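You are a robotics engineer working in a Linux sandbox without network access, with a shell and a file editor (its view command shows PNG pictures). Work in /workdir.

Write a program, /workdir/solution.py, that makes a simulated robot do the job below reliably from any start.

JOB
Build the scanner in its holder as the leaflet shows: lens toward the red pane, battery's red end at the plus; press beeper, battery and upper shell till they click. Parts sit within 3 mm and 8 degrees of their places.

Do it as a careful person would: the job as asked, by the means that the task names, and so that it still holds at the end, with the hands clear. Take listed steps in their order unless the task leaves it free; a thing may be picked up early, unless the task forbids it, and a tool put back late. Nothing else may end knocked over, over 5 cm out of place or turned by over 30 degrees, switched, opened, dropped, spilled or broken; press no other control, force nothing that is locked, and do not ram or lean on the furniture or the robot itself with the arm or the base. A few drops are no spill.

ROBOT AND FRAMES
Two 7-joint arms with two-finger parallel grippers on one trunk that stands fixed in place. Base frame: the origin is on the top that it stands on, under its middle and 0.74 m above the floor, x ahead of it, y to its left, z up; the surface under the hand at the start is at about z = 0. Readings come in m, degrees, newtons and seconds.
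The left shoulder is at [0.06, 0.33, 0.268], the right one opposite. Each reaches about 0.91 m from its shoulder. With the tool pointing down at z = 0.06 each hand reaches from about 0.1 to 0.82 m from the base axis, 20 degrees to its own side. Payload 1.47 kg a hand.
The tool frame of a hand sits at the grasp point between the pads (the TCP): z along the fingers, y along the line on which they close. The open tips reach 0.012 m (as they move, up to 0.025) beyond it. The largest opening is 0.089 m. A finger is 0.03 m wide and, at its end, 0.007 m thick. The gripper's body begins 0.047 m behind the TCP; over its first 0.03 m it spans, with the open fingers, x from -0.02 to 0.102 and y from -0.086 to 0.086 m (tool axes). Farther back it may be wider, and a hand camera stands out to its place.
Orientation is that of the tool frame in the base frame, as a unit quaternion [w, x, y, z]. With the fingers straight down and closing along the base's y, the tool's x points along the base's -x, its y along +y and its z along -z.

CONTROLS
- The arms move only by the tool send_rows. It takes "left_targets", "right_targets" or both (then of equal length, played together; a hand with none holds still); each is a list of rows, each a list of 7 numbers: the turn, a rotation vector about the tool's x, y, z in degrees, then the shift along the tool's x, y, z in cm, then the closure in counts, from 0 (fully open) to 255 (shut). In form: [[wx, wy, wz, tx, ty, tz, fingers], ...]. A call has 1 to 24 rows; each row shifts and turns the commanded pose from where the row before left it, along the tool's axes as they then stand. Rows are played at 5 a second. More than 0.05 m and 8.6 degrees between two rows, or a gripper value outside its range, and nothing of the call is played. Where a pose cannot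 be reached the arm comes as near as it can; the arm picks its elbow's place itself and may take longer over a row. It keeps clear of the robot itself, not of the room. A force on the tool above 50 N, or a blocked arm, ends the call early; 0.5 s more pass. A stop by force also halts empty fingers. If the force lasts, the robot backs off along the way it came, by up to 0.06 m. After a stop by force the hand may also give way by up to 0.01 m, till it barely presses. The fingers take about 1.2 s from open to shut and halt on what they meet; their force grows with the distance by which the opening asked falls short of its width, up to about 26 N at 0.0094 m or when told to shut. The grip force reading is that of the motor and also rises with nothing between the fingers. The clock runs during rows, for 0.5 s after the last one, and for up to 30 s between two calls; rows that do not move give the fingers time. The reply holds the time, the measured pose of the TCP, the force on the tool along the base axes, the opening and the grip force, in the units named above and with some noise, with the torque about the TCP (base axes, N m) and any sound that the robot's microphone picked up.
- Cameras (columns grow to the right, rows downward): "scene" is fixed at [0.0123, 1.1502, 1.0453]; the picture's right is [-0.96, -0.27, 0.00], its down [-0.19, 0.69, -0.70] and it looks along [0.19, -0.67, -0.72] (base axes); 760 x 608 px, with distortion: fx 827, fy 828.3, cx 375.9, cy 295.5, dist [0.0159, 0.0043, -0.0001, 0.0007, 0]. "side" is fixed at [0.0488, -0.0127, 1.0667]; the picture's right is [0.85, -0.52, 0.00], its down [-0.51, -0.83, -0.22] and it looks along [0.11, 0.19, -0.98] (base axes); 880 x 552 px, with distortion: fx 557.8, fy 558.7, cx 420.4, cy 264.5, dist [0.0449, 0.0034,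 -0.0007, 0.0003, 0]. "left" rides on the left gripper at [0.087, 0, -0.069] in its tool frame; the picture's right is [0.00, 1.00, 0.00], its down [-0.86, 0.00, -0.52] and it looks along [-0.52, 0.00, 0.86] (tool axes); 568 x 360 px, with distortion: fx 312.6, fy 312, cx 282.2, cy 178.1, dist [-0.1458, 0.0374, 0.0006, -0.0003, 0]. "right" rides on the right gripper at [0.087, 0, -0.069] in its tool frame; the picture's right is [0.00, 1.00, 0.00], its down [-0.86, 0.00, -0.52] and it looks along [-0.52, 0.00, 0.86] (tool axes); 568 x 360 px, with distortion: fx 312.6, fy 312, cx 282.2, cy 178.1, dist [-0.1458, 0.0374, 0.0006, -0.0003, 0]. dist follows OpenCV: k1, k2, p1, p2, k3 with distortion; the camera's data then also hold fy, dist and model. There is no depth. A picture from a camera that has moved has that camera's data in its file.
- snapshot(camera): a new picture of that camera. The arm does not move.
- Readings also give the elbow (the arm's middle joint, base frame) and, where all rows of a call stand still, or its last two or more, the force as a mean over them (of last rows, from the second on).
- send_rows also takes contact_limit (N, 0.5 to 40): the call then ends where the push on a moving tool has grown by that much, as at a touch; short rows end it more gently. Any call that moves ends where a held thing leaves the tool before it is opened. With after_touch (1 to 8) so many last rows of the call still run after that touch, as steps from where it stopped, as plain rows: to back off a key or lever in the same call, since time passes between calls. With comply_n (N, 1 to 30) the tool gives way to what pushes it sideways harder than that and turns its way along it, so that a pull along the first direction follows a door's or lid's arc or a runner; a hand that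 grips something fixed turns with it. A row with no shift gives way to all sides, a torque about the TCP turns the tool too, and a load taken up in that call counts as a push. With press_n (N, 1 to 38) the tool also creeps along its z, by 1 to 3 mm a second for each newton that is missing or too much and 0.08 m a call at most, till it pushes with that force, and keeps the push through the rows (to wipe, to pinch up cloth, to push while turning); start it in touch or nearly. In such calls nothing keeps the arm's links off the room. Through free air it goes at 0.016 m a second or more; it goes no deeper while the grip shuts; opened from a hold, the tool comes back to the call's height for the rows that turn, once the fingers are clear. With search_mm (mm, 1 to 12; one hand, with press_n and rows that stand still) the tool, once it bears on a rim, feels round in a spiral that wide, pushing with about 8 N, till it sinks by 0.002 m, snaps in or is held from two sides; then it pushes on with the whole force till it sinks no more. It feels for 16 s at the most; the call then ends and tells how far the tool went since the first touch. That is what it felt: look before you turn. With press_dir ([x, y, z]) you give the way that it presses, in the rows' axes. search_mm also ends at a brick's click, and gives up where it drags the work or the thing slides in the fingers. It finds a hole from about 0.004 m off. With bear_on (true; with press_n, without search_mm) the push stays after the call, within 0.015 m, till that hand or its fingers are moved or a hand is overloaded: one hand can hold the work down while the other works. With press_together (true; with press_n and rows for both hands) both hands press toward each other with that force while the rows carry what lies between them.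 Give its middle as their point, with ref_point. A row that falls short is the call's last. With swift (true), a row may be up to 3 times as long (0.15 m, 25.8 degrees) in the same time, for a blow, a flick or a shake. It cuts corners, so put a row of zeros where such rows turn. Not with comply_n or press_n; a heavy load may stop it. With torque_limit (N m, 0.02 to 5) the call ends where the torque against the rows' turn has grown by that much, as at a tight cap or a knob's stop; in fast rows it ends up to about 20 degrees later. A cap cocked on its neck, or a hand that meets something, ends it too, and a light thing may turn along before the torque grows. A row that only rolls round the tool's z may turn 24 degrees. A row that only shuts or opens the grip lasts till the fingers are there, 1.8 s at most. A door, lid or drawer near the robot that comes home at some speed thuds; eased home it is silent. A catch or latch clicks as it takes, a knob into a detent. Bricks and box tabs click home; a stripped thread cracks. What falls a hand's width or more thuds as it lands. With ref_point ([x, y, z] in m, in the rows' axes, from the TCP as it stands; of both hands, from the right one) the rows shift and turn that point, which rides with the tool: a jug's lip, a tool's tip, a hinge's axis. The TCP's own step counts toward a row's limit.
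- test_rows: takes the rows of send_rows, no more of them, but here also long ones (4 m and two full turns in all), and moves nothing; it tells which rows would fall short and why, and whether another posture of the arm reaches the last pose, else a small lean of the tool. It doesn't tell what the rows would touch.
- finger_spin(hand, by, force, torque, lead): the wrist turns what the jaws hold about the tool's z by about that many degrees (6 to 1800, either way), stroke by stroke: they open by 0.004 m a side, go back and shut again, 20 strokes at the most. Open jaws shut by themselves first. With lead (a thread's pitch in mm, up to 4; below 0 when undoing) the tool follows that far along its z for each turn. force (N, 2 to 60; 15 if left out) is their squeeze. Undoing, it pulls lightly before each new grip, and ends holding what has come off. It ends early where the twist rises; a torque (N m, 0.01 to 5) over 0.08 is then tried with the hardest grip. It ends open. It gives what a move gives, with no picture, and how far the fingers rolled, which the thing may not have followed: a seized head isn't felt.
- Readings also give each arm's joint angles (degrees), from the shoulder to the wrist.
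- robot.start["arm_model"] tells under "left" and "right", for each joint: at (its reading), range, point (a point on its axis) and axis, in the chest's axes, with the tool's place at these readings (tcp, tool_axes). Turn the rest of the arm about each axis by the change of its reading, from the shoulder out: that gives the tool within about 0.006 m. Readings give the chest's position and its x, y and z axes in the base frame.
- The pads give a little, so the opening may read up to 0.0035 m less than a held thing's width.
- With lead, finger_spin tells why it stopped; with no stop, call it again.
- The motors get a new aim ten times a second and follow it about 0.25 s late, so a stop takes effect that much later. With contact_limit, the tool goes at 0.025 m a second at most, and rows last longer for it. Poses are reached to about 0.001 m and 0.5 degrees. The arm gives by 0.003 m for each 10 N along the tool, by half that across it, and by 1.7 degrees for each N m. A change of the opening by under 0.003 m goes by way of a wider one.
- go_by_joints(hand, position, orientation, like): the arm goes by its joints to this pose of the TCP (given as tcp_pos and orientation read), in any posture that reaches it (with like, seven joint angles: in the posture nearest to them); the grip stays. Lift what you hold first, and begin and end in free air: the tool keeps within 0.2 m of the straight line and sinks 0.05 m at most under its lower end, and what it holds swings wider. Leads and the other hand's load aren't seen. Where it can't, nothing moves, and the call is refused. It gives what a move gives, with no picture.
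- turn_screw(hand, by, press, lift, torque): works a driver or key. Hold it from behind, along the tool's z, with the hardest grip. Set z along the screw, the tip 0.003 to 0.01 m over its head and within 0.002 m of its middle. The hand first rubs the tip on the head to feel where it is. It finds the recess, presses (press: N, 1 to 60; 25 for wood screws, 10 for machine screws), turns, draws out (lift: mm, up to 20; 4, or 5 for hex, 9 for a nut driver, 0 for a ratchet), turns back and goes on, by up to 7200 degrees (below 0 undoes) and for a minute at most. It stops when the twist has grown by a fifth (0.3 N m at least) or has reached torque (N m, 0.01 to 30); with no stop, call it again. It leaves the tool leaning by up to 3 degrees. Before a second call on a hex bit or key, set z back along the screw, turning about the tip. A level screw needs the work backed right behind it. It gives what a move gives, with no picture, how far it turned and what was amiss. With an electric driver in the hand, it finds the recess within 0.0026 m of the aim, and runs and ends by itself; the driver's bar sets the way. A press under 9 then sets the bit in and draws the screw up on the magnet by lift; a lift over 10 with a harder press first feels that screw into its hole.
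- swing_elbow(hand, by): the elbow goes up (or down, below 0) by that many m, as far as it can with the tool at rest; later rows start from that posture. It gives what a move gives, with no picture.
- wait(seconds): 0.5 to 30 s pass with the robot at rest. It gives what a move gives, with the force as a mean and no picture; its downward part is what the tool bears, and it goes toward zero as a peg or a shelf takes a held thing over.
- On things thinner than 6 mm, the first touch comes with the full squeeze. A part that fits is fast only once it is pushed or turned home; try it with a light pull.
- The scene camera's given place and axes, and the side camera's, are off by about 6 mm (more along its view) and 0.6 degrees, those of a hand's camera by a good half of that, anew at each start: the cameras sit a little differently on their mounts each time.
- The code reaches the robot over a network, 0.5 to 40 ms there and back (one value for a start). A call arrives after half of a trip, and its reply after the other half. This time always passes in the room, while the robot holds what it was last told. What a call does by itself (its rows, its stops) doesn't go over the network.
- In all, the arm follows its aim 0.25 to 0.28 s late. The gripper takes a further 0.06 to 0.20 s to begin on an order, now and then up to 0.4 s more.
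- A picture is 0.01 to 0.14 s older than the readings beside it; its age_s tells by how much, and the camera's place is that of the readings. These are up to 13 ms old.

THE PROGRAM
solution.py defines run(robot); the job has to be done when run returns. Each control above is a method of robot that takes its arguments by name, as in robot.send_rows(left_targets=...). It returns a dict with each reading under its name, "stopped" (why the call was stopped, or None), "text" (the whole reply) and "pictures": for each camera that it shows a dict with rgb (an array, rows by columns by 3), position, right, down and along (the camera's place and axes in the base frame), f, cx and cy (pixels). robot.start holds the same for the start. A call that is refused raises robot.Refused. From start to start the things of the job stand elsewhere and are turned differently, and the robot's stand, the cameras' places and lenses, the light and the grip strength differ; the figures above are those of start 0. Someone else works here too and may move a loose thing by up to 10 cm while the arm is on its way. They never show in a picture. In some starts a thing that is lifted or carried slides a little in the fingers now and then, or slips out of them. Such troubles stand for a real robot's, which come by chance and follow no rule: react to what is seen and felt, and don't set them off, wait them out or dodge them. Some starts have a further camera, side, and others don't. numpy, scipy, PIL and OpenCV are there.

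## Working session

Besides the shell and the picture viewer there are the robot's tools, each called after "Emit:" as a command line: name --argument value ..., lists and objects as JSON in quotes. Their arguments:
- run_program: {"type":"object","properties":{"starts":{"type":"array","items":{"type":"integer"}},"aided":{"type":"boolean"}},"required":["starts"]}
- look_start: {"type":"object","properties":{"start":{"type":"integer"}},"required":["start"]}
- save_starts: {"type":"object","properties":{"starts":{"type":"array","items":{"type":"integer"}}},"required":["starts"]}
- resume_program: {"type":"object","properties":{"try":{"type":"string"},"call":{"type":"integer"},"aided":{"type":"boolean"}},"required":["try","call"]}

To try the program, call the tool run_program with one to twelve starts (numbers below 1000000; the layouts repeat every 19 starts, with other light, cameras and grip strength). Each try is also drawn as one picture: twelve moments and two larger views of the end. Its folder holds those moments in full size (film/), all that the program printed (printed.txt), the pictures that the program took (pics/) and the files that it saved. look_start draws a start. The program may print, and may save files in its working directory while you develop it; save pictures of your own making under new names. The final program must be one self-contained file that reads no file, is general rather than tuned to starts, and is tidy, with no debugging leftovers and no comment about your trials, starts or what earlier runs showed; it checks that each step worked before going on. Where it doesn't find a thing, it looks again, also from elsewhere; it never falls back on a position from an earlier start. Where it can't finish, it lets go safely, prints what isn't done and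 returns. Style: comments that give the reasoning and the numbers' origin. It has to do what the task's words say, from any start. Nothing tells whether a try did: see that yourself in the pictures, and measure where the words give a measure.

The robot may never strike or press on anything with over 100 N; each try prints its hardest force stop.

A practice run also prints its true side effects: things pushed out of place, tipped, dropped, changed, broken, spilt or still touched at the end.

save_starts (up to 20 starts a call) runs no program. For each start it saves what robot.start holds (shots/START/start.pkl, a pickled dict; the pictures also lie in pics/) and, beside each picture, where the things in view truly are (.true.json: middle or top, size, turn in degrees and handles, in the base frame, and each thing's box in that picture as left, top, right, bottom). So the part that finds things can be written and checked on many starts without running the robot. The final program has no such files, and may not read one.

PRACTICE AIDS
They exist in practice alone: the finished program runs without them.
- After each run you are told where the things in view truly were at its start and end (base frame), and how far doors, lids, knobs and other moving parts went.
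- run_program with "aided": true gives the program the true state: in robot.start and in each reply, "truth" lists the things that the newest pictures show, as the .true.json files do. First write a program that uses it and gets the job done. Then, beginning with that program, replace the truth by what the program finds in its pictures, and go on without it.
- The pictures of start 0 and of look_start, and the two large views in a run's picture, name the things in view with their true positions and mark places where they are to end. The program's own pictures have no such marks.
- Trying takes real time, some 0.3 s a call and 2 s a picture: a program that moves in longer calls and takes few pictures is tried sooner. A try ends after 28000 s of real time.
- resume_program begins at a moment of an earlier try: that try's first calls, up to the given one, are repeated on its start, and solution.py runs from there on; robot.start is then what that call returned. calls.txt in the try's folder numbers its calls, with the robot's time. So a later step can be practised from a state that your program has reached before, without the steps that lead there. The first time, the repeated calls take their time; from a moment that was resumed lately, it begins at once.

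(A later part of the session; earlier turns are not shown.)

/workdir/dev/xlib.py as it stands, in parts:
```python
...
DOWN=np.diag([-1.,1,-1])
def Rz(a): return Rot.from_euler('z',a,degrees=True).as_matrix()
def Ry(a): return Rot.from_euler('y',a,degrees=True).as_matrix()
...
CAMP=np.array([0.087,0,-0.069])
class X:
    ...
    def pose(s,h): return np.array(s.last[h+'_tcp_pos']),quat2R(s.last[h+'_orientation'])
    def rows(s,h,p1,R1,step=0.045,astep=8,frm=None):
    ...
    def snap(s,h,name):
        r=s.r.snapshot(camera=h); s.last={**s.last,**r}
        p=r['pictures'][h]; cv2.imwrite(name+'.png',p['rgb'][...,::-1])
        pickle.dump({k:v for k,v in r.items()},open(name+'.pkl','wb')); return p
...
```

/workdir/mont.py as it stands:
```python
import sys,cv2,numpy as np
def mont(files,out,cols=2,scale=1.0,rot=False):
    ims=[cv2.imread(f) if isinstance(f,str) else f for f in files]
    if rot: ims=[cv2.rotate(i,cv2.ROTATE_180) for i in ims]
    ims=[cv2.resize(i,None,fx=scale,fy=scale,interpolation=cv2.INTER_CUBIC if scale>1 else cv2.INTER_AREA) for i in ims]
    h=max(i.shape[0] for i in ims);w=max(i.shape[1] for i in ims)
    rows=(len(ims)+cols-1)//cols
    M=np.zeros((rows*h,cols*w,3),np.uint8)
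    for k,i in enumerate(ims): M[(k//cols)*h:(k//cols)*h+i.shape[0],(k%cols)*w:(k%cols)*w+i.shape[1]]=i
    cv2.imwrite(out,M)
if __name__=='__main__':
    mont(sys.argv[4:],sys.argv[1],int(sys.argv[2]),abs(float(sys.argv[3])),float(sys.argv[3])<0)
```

View /tmp/a.png

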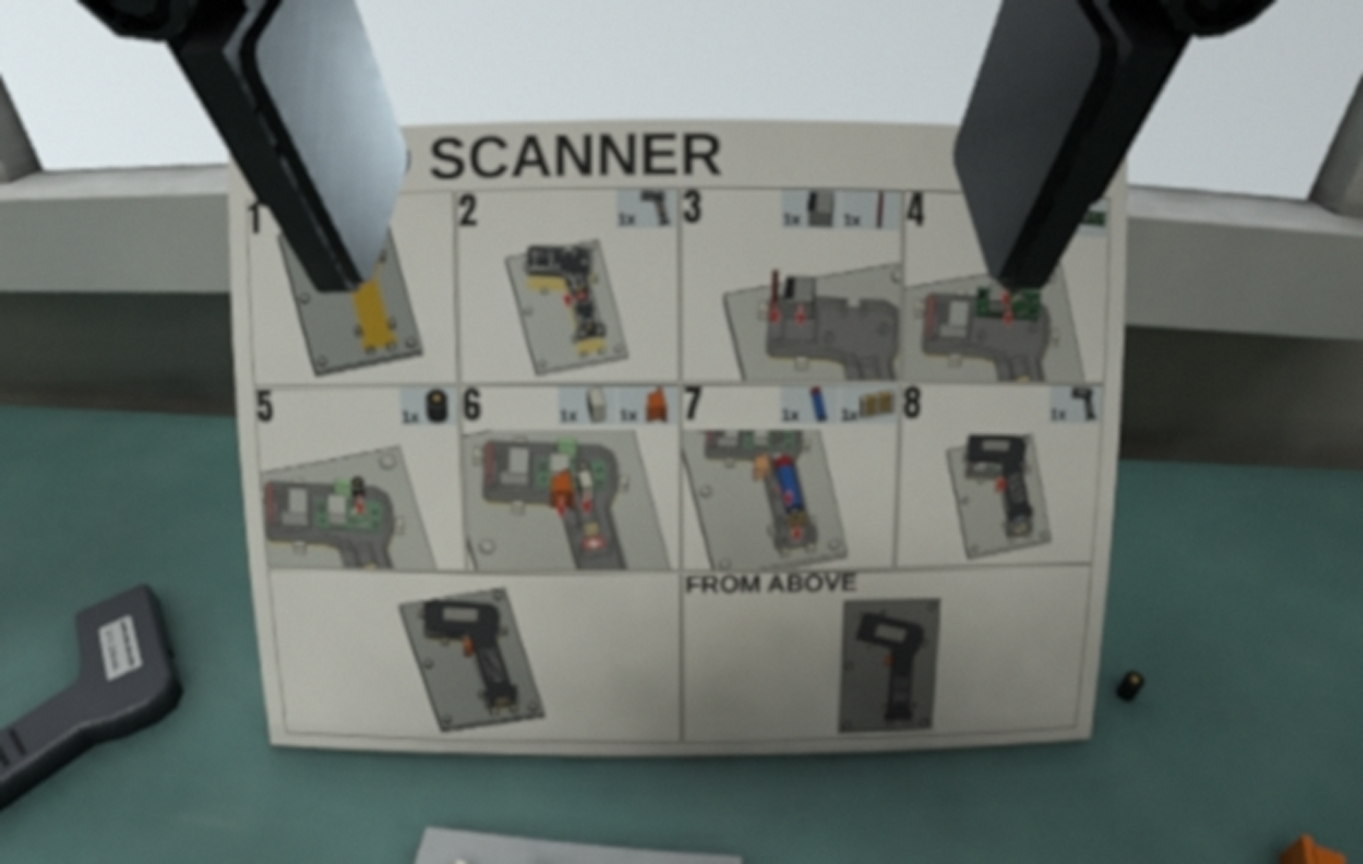

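View /tmp/b.png

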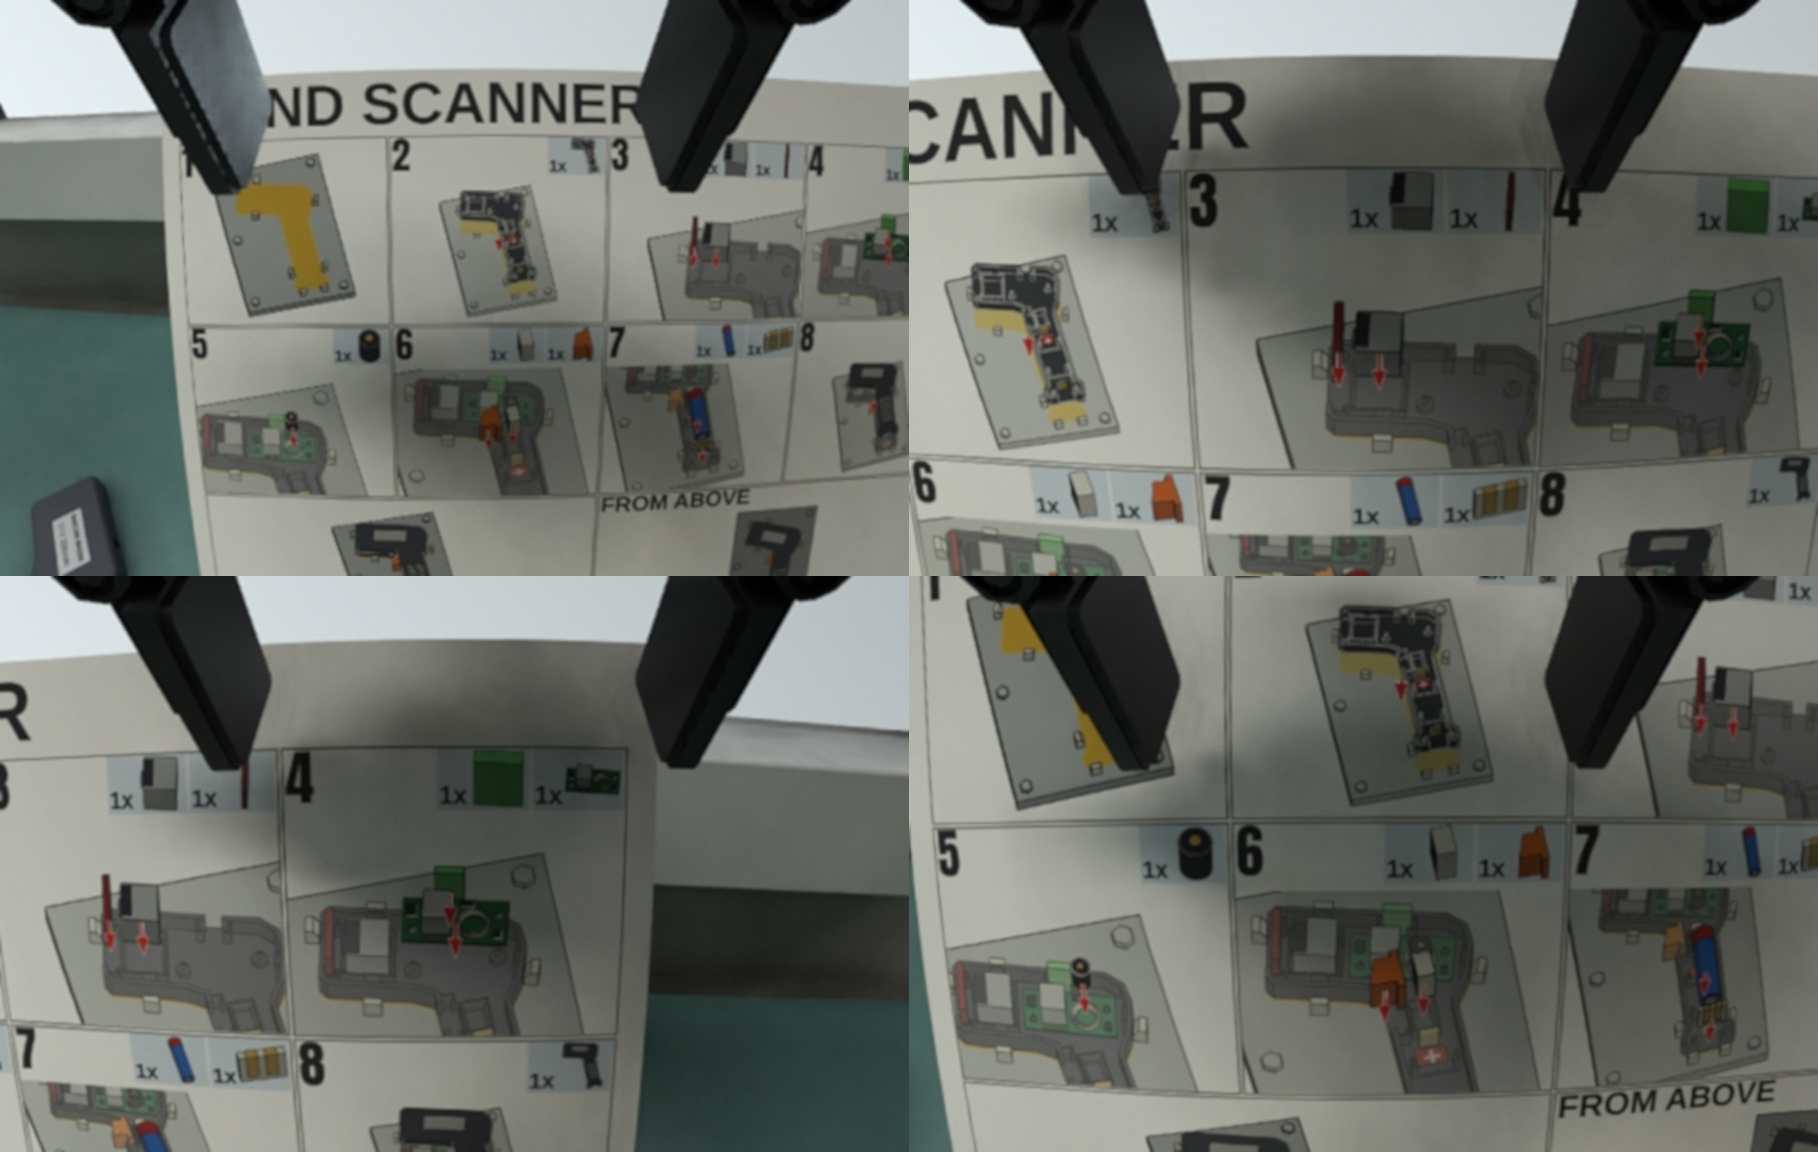

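View /tmp/c.png

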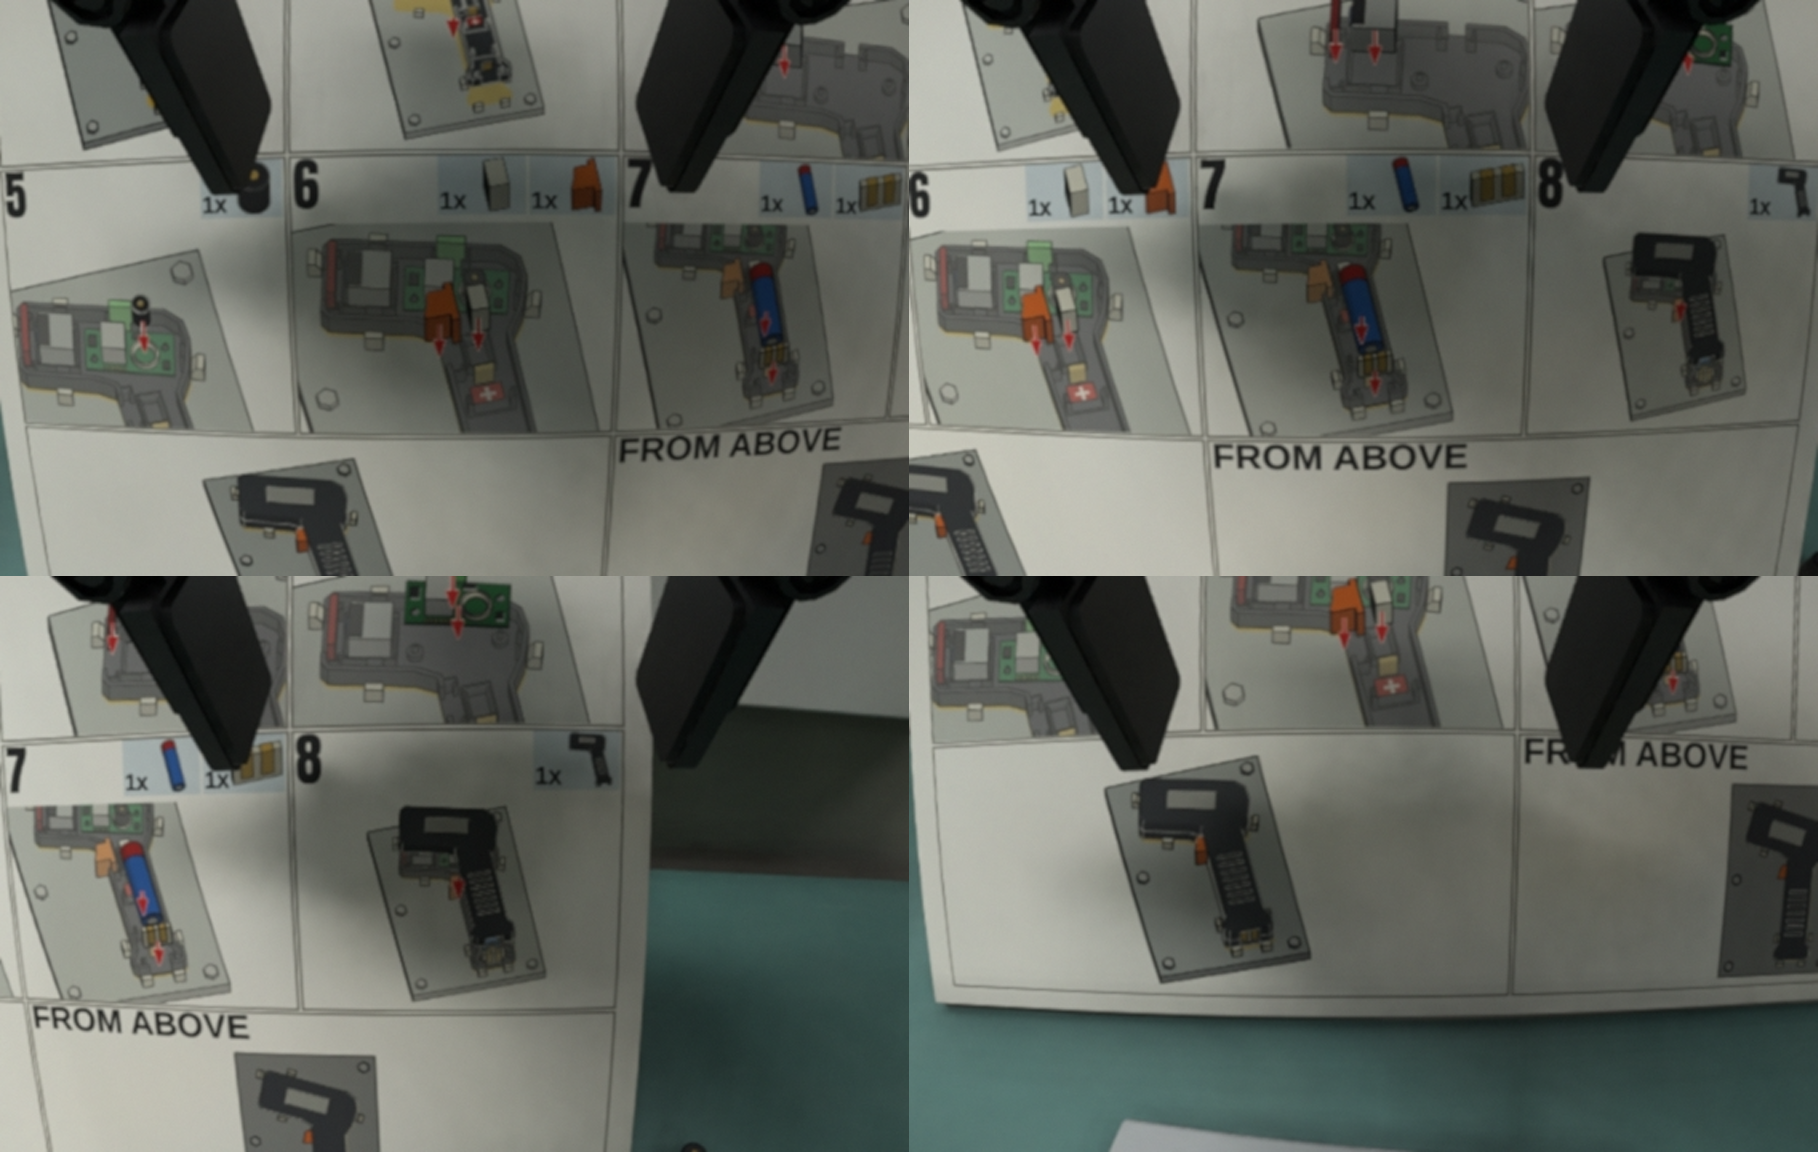

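```bash
cd /workdir; python3 -c "
import pickle,cv2,numpy as np
from mont import mont
ims=[]
for s in range(19):
    d=pickle.load(open(f'shots/{s}/start.pkl','rb'))
    o=[]
    for c in ['left','right']:
        p=d['pictures'][c];g=cv2.cvtColor(p['rgb'],cv2.COLOR_RGB2GRAY).astype(np.float32)
        g1=np.hypot(cv2.Sobel(g,-1,1,0),cv2.Sobel(g,-1,0,1));b=cv2.GaussianBlur(g,(0,0),2);g2=np.hypot(cv2.Sobel(b,-1,1,0),cv2.Sobel(b,-1,0,1))
        m=g2>np.percentile(g2,98)
        n=np.median(np.abs(g-cv2.blur(g,(3,3))))*1.48
        o.append(f\"{c} {p['rgb'].shape[:2]} f{p['f']:.0f} k1 {p['dist'][0]:.2f} sharp {np.percentile(g1[m]/g2[m],90):.2f} noise {n:.1f} mean {g.mean():.0f}\")
    ims.append(d['pictures']['right']['rgb'][...,::-1])
    print(s,*o)
mont(ims[1:],'/tmp/a.png',6,0.5,True)
"
```

```text
0 left (360, 568) f313 k1 -0.15 sharp 3.06 noise 1.0 mean 105 right (360, 568) f313 k1 -0.15 sharp 2.33 noise 0.8 mean 97
1 left (360, 568) f313 k1 -0.15 sharp 3.32 noise 1.0 mean 85 right (360, 568) f313 k1 -0.15 sharp 2.89 noise 1.0 mean 105
2 left (360, 568) f313 k1 -0.15 sharp 2.80 noise 1.0 mean 97 right (360, 568) f313 k1 -0.15 sharp 2.37 noise 0.8 mean 103
3 left (360, 568) f313 k1 -0.15 sharp 2.73 noise 1.0 mean 124 right (360, 568) f313 k1 -0.15 sharp 2.82 noise 0.8 mean 89
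4 left (360, 568) f313 k1 -0.15 sharp 3.15 noise 1.0 mean 89 right (360, 568) f313 k1 -0.15 sharp 2.77 noise 1.0 mean 108
5 left (360, 568) f313 k1 -0.15 sharp 2.75 noise 0.8 mean 86 right (360, 568) f313 k1 -0.15 sharp 2.52 noise 0.8 mean 86
6 left (360, 568) f313 k1 -0.15 sharp 2.76 noise 1.0 mean 113 right (360, 568) f313 k1 -0.15 sharp 2.27 noise 0.8 mean 86
7 left (360, 568) f313 k1 -0.15 sharp 2.88 noise 1.2 mean 116 right (360, 568) f313 k1 -0.15 sharp 2.57 noise 1.0 mean 107
8 left (360, 568) f313 k1 -0.15 sharp 2.79 noise 0.8 mean 88 right (360, 568) f313 k1 -0.15 sharp 2.42 noise 0.8 mean 64
9 left (360, 568) f313 k1 -0.15 sharp 2.45 noise 1.0 mean 121 right (360, 568) f313 k1 -0.15 sharp 2.15 noise 0.8 mean 98
10 left (360, 568) f313 k1 -0.15 sharp 2.69 noise 1.0 mean 107 right (360, 568) f313 k1 -0.15 sharp 2.34 noise 0.8 mean 76
11 left (360, 568) f313 k1 -0.15 sharp 3.15 noise 0.8 mean 92 right (360, 568) f313 k1 -0.15 sharp 2.39 noise 1.0 mean 87
12 left (360, 568) f313 k1 -0.15 sharp 2.33 noise 0.8 mean 93 right (360, 568) f313 k1 -0.15 sharp 2.17 noise 0.8 mean 85
13 left (360, 568) f313 k1 -0.15 sharp 3.14 noise 1.0 mean 101 right (360, 568) f313 k1 -0.15 sharp 2.18 noise 0.8 mean 94
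14 left (360, 568) f313 k1 -0.15 sharp 2.96 noise 1.0 mean 105 right (360, 568) f313 k1 -0.15 sharp 2.42 noise 0.8 mean 84
15 left (360, 568) f313 k1 -0.15 sharp 2.76 noise 1.0 mean 105 right (360, 568) f313 k1 -0.15 sharp 2.69 noise 0.8 mean 96
16 left (360, 568) f313 k1 -0.15 sharp 2.72 noise 0.8 mean 97 right (360, 568) f313 k1 -0.15 sharp 2.80 noise 0.8 mean 92
17 left (360, 568) f313 k1 -0.15 sharp 2.73 noise 0.8 mean 104 right (360, 568) f313 k1 -0.15 sharp 3.17 noise 1.0 mean 106
18 left (360, 568) f313 k1 -0.15 sharp 3.07 noise 1.0 mean 104 right (360, 568) f313 k1 -0.15 sharp 2.57 noise 0.8 mean 93
```

View /tmp/a.png

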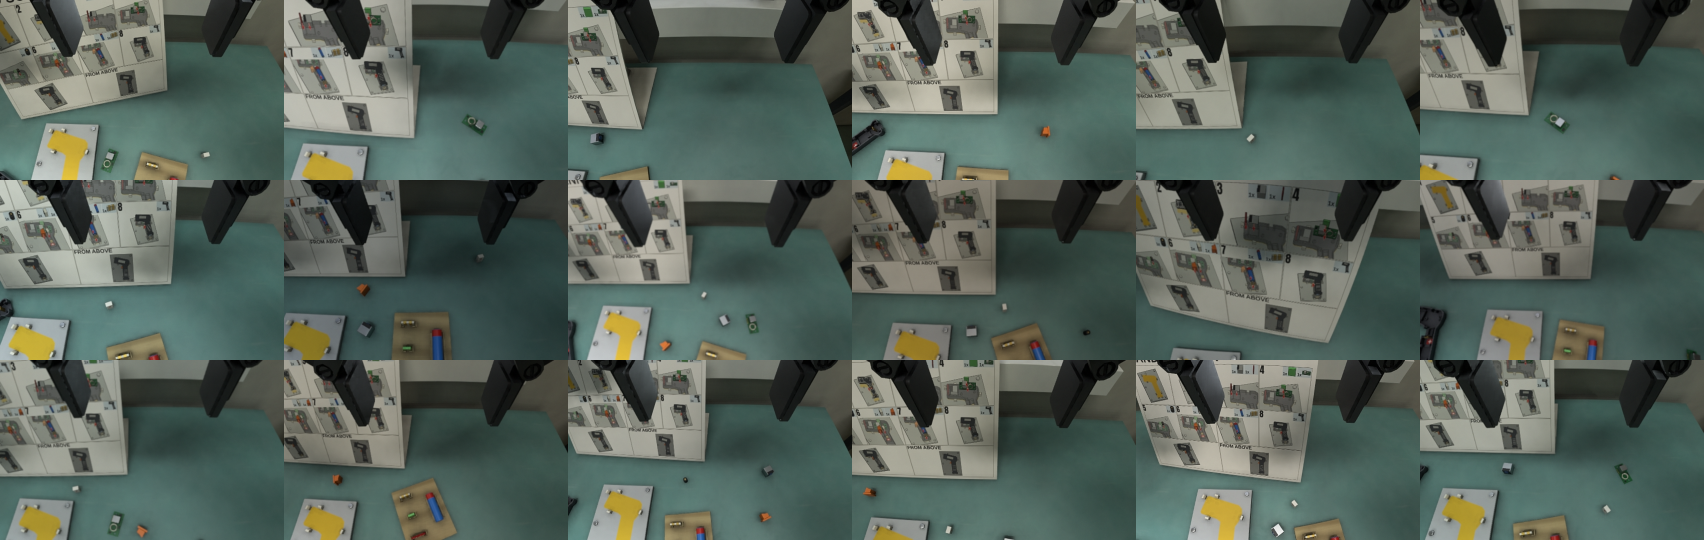

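```bash
cd /workdir; python3 mont.py /tmp/a.png 3 0.65 shots/{10,11,12,16,6,18}/pics/000_side.png; python3 -c "
import pickle,numpy as np
for s in range(19):
    d=pickle.load(open(f'shots/{s}/start.pkl','rb'))
    print(s,d['arm_model']['left']['point'][0],d['arm_model']['right']['point'][0],d['left_joint angles'],d['right_joint angles'],np.round(d['pictures']['side']['position'],2))
"
```

```text
0 [0.06, 0.33, 0.0] [0.06, -0.33, 0.0] [-49.9, -17.8, 16.2, 114.0, 4.9, 83.2, 145.0] [37.5, 14.3, 6.2, 95.4, -1.6, 70.4, -136.0] [ 0.05 -0.01  1.07]
1 [0.06, 0.33, 0.0] [0.06, -0.33, 0.0] [39.3, -15.0, -14.3, 122.4, -3.8, 72.2, -153.3] [62.2, -24.3, -23.7, 122.4, -9.7, 80.2, -138.0] [-0.06 -0.    1.07]
2 [0.06, 0.33, 0.0] [0.06, -0.33, 0.0] [68.8, -20.1, -46.3, 115.2, -14.6, 79.3, -152.9] [52.5, -9.6, -24.2, 122.4, -4.2, 66.4, -149.7] [-0.16  0.17  1.08]
3 [0.06, 0.33, 0.0] [0.06, -0.33, 0.0] [46.8, -13.5, -8.0, 119.6, -1.9, 73.8, -140.5] [-56.0, -10.4, 42.7, 113.6, 7.3, 74.2, 164.2] [-0.04 -0.02  1.06]
4 [0.06, 0.33, 0.0] [0.06, -0.33, 0.0] [39.6, -15.0, -14.3, 120.3, -3.8, 74.3, -153.2] [54.8, -10.5, -25.5, 116.3, -4.7, 73.3, -148.9] [0.04 0.19 1.09]
5 [0.06, 0.33, 0.0] [0.06, -0.33, 0.0] [48.4, -15.7, -10.3, 119.3, -2.9, 76.1, -140.8] [70.7, -32.1, -54.9, 126.5, -26.7, 75.0, -152.2] [0.45 0.11 1.4 ]
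6 [0.06, 0.33, 0.0] [0.06, -0.33, 0.0] [-50.4, -31.5, 13.5, 124.6, 7.0, 86.2, 140.7] [30.7, 11.2, 11.0, 100.5, -2.3, 68.5, -137.7] [-0.16  0.14  1.41]
7 [0.06, 0.33, 0.0] [0.06, -0.33, 0.0] [61.2, -24.7, -23.2, 122.9, -9.6, 80.2, -138.3] [81.9, -26.6, -51.2, 126.6, -21.5, 72.0, -139.3] [0.01 0.53 1.44]
8 [0.06, 0.33, 0.0] [0.06, -0.33, 0.0] [31.4, -6.3, -2.9, 120.6, -0.3, 65.7, -151.3] [81.6, -27.8, -52.3, 129.8, -23.2, 69.7, -138.8] [-0.57 -0.63  1.59]
9 [0.06, 0.33, 0.0] [0.06, -0.33, 0.0] [35.9, -10.9, 3.3, 114.7, 0.7, 76.1, -141.1] [71.8, -47.6, -39.5, 125.9, -28.1, 93.7, -139.3] [0.23 0.15 1.1 ]
10 [0.06, 0.33, 0.0] [0.06, -0.33, 0.0] [39.6, -15.2, -14.3, 119.5, -3.8, 75.3, -153.2] [56.8, -20.9, -19.3, 124.7, -7.0, 75.3, -139.5] [-0.    0.11  1.1 ]
11 [0.06, 0.33, 0.0] [0.06, -0.33, 0.0] [61.4, -26.3, -23.5, 123.3, -10.3, 81.2, -138.3] [83.4, -18.3, -51.2, 120.8, -15.0, 71.5, -141.6] [-0.21  0.01  1.4 ]
12 [0.06, 0.33, 0.0] [0.06, -0.33, 0.0] [79.4, -51.0, -43.9, 127.4, -32.7, 93.6, -134.1] [40.6, -12.8, -2.1, 114.7, -0.5, 78.1, -141.3] [-0.08 -0.12  1.09]
13 [0.06, 0.33, 0.0] [0.06, -0.33, 0.0] [38.7, -14.5, -14.4, 127.7, -3.9, 66.5, -153.7] [81.2, -28.7, -48.4, 121.8, -21.5, 79.0, -139.2] [-0.09  0.25  1.  ]
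14 [0.06, 0.33, 0.0] [0.06, -0.33, 0.0] [41.8, -13.6, -3.7, 121.2, -0.9, 72.4, -141.5] [82.2, -30.2, -48.9, 121.9, -22.7, 79.9, -138.3] [-0.14  0.03  1.04]
15 [0.06, 0.33, 0.0] [0.06, -0.33, 0.0] [6.5, 20.3, 31.4, 82.5, -10.6, 80.2, -141.8] [70.9, -47.0, -39.8, 127.4, -28.0, 91.9, -139.7] [ 0.03 -0.09  1.14]
16 [0.06, 0.33, 0.0] [0.06, -0.33, 0.0] [-47.9, -13.5, 25.4, 119.4, 6.0, 73.0, 155.1] [36.1, 12.6, 7.0, 89.1, -1.6, 78.4, -136.8] [0.32 0.33 1.49]
17 [0.06, 0.33, 0.0] [0.06, -0.33, 0.0] [51.1, -24.4, -27.5, 127.7, -11.4, 74.5, -151.1] [47.5, -15.9, -9.5, 117.0, -2.6, 78.6, -141.1] [0.13 0.21 1.42]
18 [0.06, 0.33, 0.0] [0.06, -0.33, 0.0] [-50.2, -24.0, 12.1, 119.4, 4.9, 84.1, 140.4] [42.9, 2.0, 4.6, 105.2, -0.2, 72.9, -132.4] [-0.05 -0.02  1.1 ]
```

View /tmp/a.png

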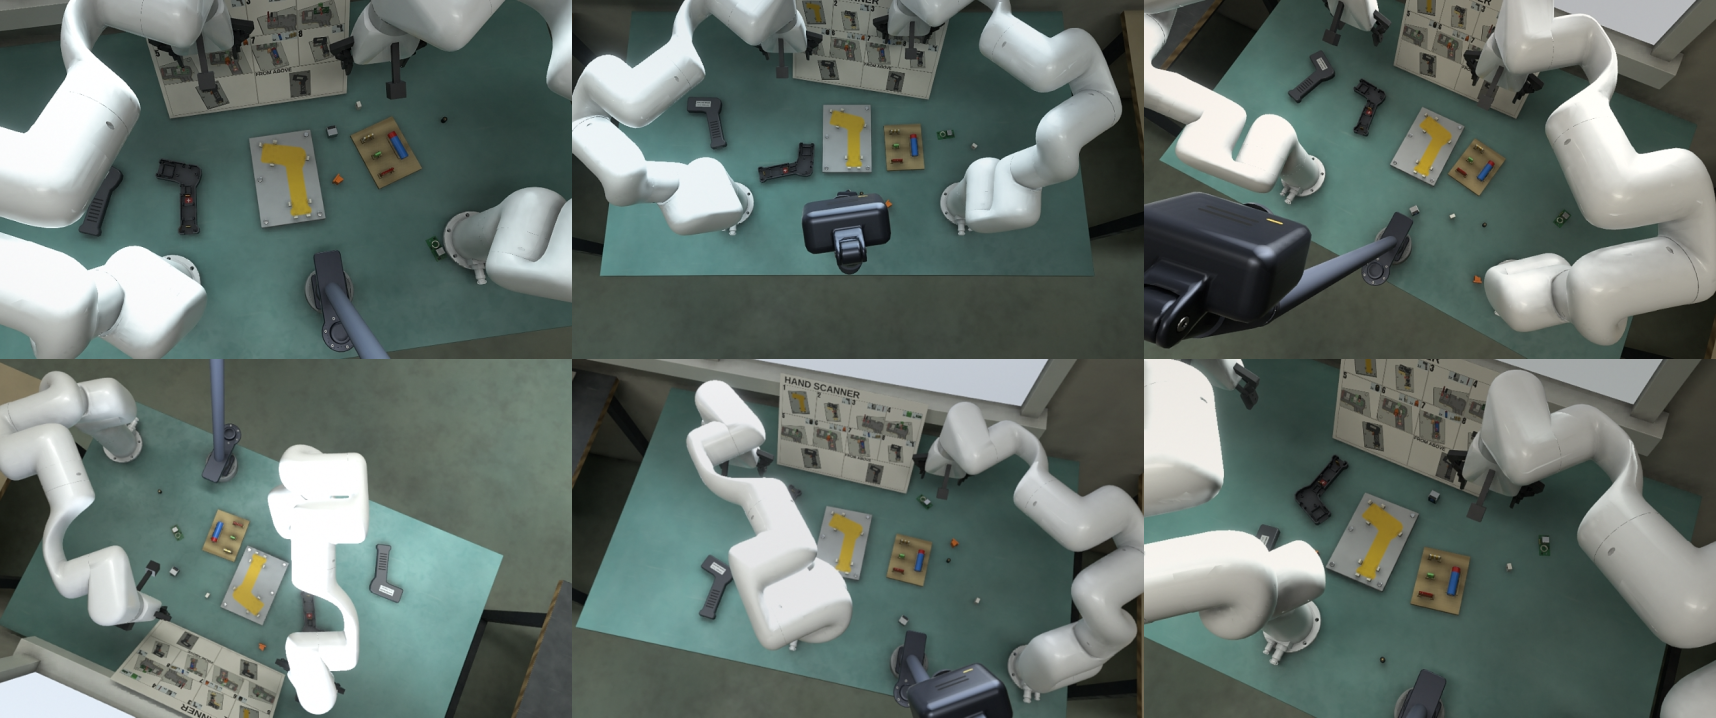

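```bash
cd /workdir; cat >> dev/xlib.py <<'E'
    BASE={'left':np.array([0.06,0.33]),'right':np.array([0.06,-0.33])}
    def az(s,h,p): d=np.array(p[:2])-s.BASE[h]; return np.degrees(np.arctan2(d[1],d[0]))
    def state(s,h):
        p,R=s.pose(h); y=R[:,1]; yaw=np.degrees(np.arctan2(y[1],y[0]))-90
        pitch=np.degrees(np.arcsin((Rz(-yaw)@R)[0,2]))
        j7=s.last[h+'_joint angles'][6]*(1 if h=='left' else -1)
        want=s.az(h,p)+j7-180
        yaw+=360*np.round((want-yaw)/360)
        return p,yaw,pitch
    def go(s,h,p1,yaw1,pitch1=0,settle=1):
        p,yaw,pitch=s.state(h); p1=np.array(p1,float)
        n=int(max(1,np.ceil(np.linalg.norm(p1-p)/0.04),np.ceil(np.hypot(yaw1-yaw,pitch1-pitch)/8)))
        frm=s.pose(h); rows=[]
        for i in range(1,n+1):
            t=i/n; q=p+(p1-p)*t; R=Rz(yaw+(yaw1-yaw)*t)@Ry(-(pitch+(pitch1-pitch)*t))@DOWN
            rows+=s.rows(h,q,R,0.049,8.5,frm); frm=(q,R)
        rows+=[[0,0,0,0,0,0,s.grip[h]]]*settle
        while rows:
            s.last=s.r.send_rows(**{h+'_targets':rows[:24]}); rows=rows[24:]
            if s.last['stopped']: print('stopped',s.last['stopped']); break
        p2,R2=s.pose(h); e=np.linalg.norm(p2-p1)*1000
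        if e>2: print('go',h,np.round(p1,3),round(yaw1),'err mm',np.round((p2-p1)*1000,1),'deg',np.round(Rot.from_matrix(R2@R.T).as_rotvec(degrees=True),1),s.last[h+'_joint angles'])
    def orbit(s,h,t,name,rels,dist=0.125,pitch=0):
        for k,rel in enumerate(rels):
            yaw=s.az(h,t)+rel-180
            R=Rz(yaw)@Ry(-pitch)@DOWN
            p=np.array(t)-R@np.array([-0.517,0,0.856])*dist-R@CAMP
            if k==0:
                q,y0,p0=s.state(h)
                if np.linalg.norm(q[:2]-p[:2])>0.06:
                    s.go(h,[q[0],q[1],max(q[2],0.14)],y0,p0,0); s.go(h,[p[0],p[1],0.14],yaw,pitch,0)
            s.go(h,p,yaw,pitch,2); s.snap(h,f'{name}_{s.n:03d}'); s.n+=1
E
cat > dev/e2.py <<'E'
def run(robot):
    x=X(robot)
    T={t['name']:t for t in robot.start['truth']}
    print(robot.start['truth'][0])
    x.go('right',[0.35,-0.35,0.3],x.state('right')[1])
    rels=[-140,-95,-50,0,50,95,140]
    ls=T['lower scanner shell']; c=np.array(ls['centre']); R=Rz(ls['yaw'])
    for i,(a,b) in enumerate([(0,0.06),(0.01,0.0),(0.01,-0.055)]):
        t=c+R@np.array([a,b,0])
        x.orbit('left',t,'lower',rels if i%2 else rels[::-1],0.125,0)
        x.orbit('left',t,'lowertop',[-100,-10] if i%2==0 else [100,10],0.15,-28)
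    x.orbit('left',[0.30,0.03,0.01],'holder',rels,0.2,-10)
    x.orbit('left',[0.35,0.04,0.01],'holder',[100,0,-100],0.13,0)
    x.orbit('left',[0.25,0.02,0.01],'holder',[-100,0,100],0.13,0)
    x.orbit('left',T['black beeper']['centre'],'beeper',[100,50,0],0.12,0)
    x.orbit('left',T['green circuit board']['centre'],'board',rels,0.125,0)
    x.orbit('left',T['green circuit board']['centre'],'board',[100],0.15,-28)
    x.orbit('left',T['green lamp lens']['centre'],'rack',rels[::-1],0.125,0)
    x.orbit('left',T['blue battery']['centre'],'batt',rels,0.125,0)
    x.go('left',[0.3,0.1,0.25],x.state('left')[1]); x.go('left',[0.35,0.4,0.25],-90)
    x.orbit('left',T['upper scanner shell']['centre'],'upper',rels,0.17,0)
    x.orbit('left',T['upper scanner shell']['centre'],'upper',[100,0],0.2,-28)
    x.orbit('right',T['white trigger switch']['centre'],'switch',rels[::-1],0.12,0)
    x.orbit('right',T['orange trigger']['centre'],'trigger',[-100,-50,0,50,100],0.12,0)
E
cat dev/xlib.py dev/e2.py > solution.py
```

```text
(no output)
```

Emit:
run_program --starts '[1]' --aided true

```text
start 1: the program ran to its end; ended at 241 s after 196 calls; force stops 0; side effects: none; picture: runs/003_start1/film.png
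truly, at the start (base frame, m): lower scanner shell middle [0.195, 0.182, 0.011], turned -99.0 degrees; red scanner pane middle [0.228, -0.128, 0.02], turned -106.0 degrees; green lamp lens middle [0.272, -0.14, 0.02], turned -106.0 degrees; charging contact plate middle [0.315, -0.153, 0.02], turned -106.0 degrees; scan engine middle [0.153, -0.252, 0.011], turned 157.0 degrees; green circuit board middle [0.327, -0.055, 0.009], turned 161.0 degrees; white trigger switch middle [0.335, -0.279, 0.011], turned 9.0 degrees; orange trigger middle [0.226, -0.285, 0.011], turned -145.0 degrees; black beeper middle [0.175, 0.047, 0.008], turned 37.0 degrees; blue battery middle [0.257, -0.192, 0.017], turned -106.0 degrees; upper scanner shell middle [0.292, 0.48, 0.009], turned -151.0 degrees; leaflet middle [0.563, 0.023, 0.133], turned -77.0 degrees; small parts rack middle [0.265, -0.164, 0.008], turned -106.0 degrees
truly, at the end (base frame, m): lower scanner shell middle [0.195, 0.182, 0.011], turned -99.0 degrees; red scanner pane middle [0.228, -0.128, 0.02], turned -106.0 degrees; green lamp lens middle [0.272, -0.14, 0.02], turned -106.0 degrees; charging contact plate middle [0.315, -0.153, 0.02], turned -106.0 degrees; scan engine middle [0.153, -0.252, 0.011], turned 157.0 degrees; green circuit board middle [0.327, -0.055, 0.009], turned 161.0 degrees; white trigger switch middle [0.335, -0.279, 0.011], turned 9.0 degrees; orange trigger middle [0.226, -0.285, 0.011], turned -145.0 degrees; black beeper middle [0.175, 0.047, 0.008], turned 37.0 degrees; blue battery middle [0.257, -0.192, 0.017], turned -106.0 degrees; upper scanner shell middle [0.292, 0.48, 0.009], turned -151.0 degrees; small parts rack middle [0.265, -0.164, 0.008], turned -106.0 degrees
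{'name': 'lower scanner shell', 'centre': [0.195, 0.182, 0.011], 'size': [0.104, 0.175, 0.022], 'yaw': -99.0, 'tilt': 0, 'foot_top_z': [0.0, 0.022]}
go left [0.23  0.2   0.059] -229 err mm [19.9 -1.2 -0.3] deg [ -0.2   0.  -36.7] [55.2, -68.1, -90.0, 180.9, -71.1, 44.8, -40.3]
go left [0.166 0.195 0.059] -220 err mm [  0.9 -26.9  -0.6] deg [ 0.3 -0.1 45.1] [137.7, -87.4, -71.5, 181.2, -88.2, 109.7, 141.5]
go left [0.12  0.169 0.049] -147 err mm [13.5 -9.7  0.6] deg [ 0.3 -0.2 42.8] [98.9, -54.4, -54.5, 181.0, -55.1, 54.1, 175.6]
go left [0.117 0.185 0.049] -192 err mm [ 16.8 -26.5   0.6] deg [ 0.2 -0.4 87.3] [98.9, -54.4, -54.5, 181.0, -55.1, 54.2, 175.2]
go left [0.129 0.2   0.049] -242 err mm [  5.3 -41.6   0.6] deg [  0.   -0.5 137.3] [98.9, -54.4, -54.5, 181.0, -55.1, 54.2, 175.2]
go left [0.148 0.201 0.049] -292 err mm [ -4.6 -18.3   0.9] deg [ 0.   0.  74.2] [105.6, -115.6, -86.5, 181.4, -85.8, 115.5, 69.1]
go left [0.128 0.215 0.059] -252 err mm [ 29.  -15.3   0.1] deg [  0.4   0.  -58. ] [58.0, -97.8, -94.5, 181.1, -68.2, 88.5, -69.5]
go left [0.302 0.03  0.14 ] -371 err mm [-1.4 -1.5 -1.7] deg [-0.1  0.4 -0.4] [145.2, -71.0, -78.4, 129.3, -57.7, 87.7, -96.5]
go left [ 0.349 -0.061  0.14 ] -375 err mm [-0.8 -0.2 -1.9] deg [ 0.2  0.1 -0.1] [98.9, 13.6, -47.1, 120.8, 12.7, 50.7, -150.9]
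go left [0.3  0.1  0.25] -109 err mm [-0.1  2.   0.1] deg [-0.1  0.1 -0.2] [157.4, 49.7, -129.9, 137.1, 36.3, 82.0, 79.7]
go left [0.35 0.4  0.25] -90 err mm [-1.6 -1.1 -0.5] deg [-0.3 -0.  -0. ] [135.9, 39.7, -155.4, 144.4, 16.4, 73.4, 60.5]
go left [0.264 0.462 0.107] -147 err mm [21.1 -2.3  0.3] deg [ 0.   0.4 41.2] [134.8, 56.4, -126.0, 180.9, 30.5, 33.4, 45.5]
go right [ 0.206 -0.271  0.045] -215 err mm [11.3  6.9  2.6] deg [  0.    0.5 -27.3] [68.2, -115.7, -87.8, 180.9, -86.9, 115.7, 131.5]
go right [ 0.202 -0.292  0.045] -165 err mm [14.5 25.2  3.5] deg [ -0.2   0.3 -69.6] [67.3, -115.3, -87.3, 181.1, -86.3, 115.3, 123.1]
go right [ 0.216 -0.308  0.045] -115 err mm [ 2.9 32.9  3.2] deg [ -0.5   0.3 -91.7] [64.4, -115.7, -87.4, 181.2, -86.3, 116.0, 92.4]
```

```bash
cd /workdir; ls runs/003_start1/*.png | xargs -n1 basename | tr '\n' ' '; cat > gam.py <<'E'
import sys,cv2,numpy as np
from mont import mont
def gam(i,g=0.55): return (255*(i/255.)**g).astype(np.uint8)
if __name__=='__main__':
    out,cols,sc,g,cw,ch=sys.argv[1],int(sys.argv[2]),float(sys.argv[3]),float(sys.argv[4]),int(sys.argv[5]),int(sys.argv[6])
    mont([gam(cv2.imread(f),g)[max(0,178-ch//2):178+ch//2,max(0,282-cw//2):282+cw//2] for f in sys.argv[7:]],out,cols,sc,True)
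E
python3 gam.py /tmp/a.png 2 1.6 0.5 568 360 runs/003_start1/lowertop_0{07,17,25}.png runs/003_start1/lower_012.png
```

```text
batt_058.png batt_059.png batt_060.png batt_061.png batt_062.png batt_063.png batt_064.png beeper_040.png beeper_041.png beeper_042.png board_043.png board_044.png board_045.png board_046.png board_047.png board_048.png board_049.png board_050.png film.png holder_027.png holder_028.png holder_029.png holder_030.png holder_031.png holder_032.png holder_033.png holder_034.png holder_035.png holder_036.png holder_037.png holder_038.png holder_039.png lower_000.png lower_001.png lower_002.png lower_003.png lower_004.png lower_005.png lower_006.png lower_009.png lower_010.png lower_011.png lower_012.png lower_013.png lower_014.png lower_015.png lower_018.png lower_019.png lower_020.png lower_021.png lower_022.png lower_023.png lower_024.png lowertop_007.png lowertop_008.png lowertop_016.png lowertop_017.png lowertop_025.png lowertop_026.png rack_051.png rack_052.png rack_053.png rack_054.png rack_055.png rack_056.png rack_057.png switch_074.png switch_075.png switch_076.png switch_077.png switch_078.png switch_079.png switch_080.png trigger_081.png trigger_082.png trigger_083.png trigger_084.png trigger_085.png upper_065.png upper_066.png upper_067.png upper_068.png upper_069.png upper_070.png upper_071.png upper_072.png upper_073.png 
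```

View /tmp/a.png

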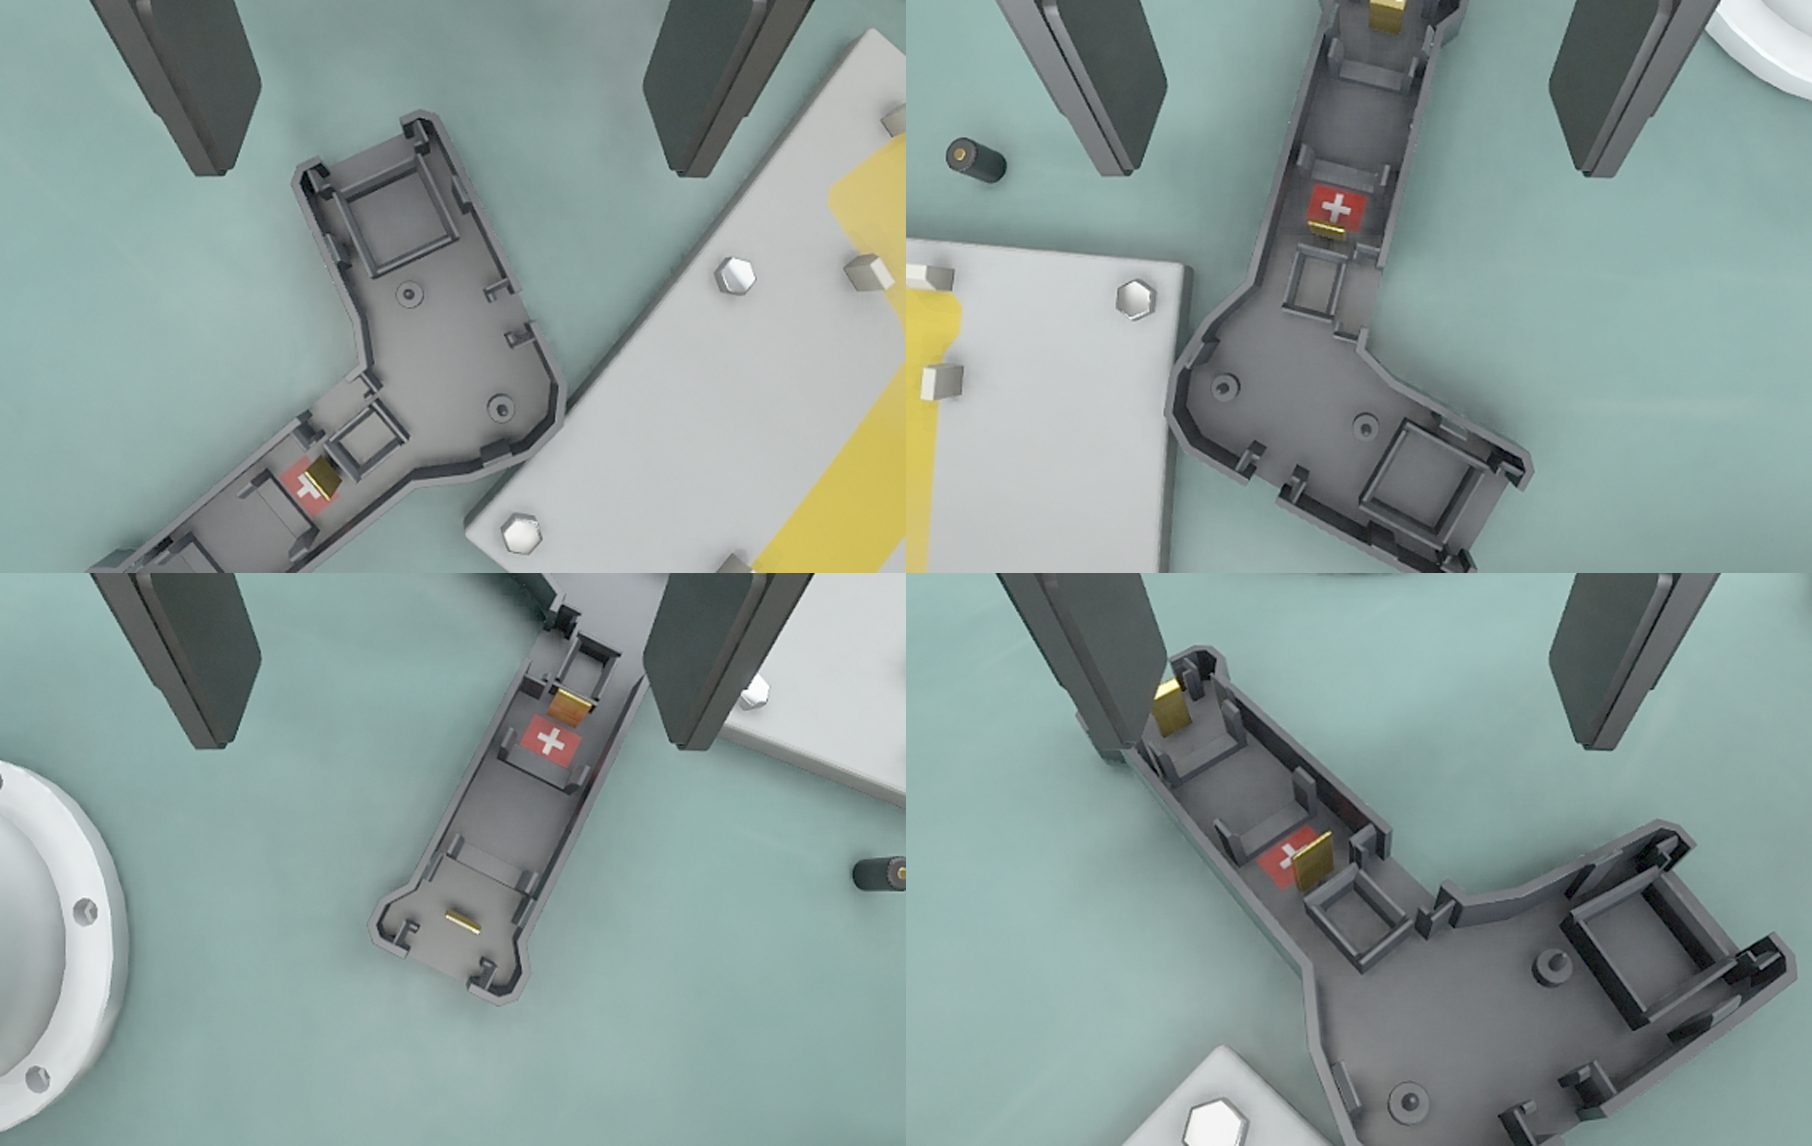

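```bash
cd /workdir; R=runs/003_start1; python3 gam.py /tmp/a.png 5 2.2 0.65 160 150 $R/board_04{3,5,7,9}.png $R/board_050.png $R/switch_07{4,6,8}.png $R/beeper_04{0,2}.png $R/trigger_08{1,2,3,4,5}.png; python3 gam.py /tmp/b.png 3 1.3 0.7 440 330 $R/rack_05{2,4,6}.png $R/batt_06{0,2}.png $R/upper_066.png
```

```text
(no output)
```

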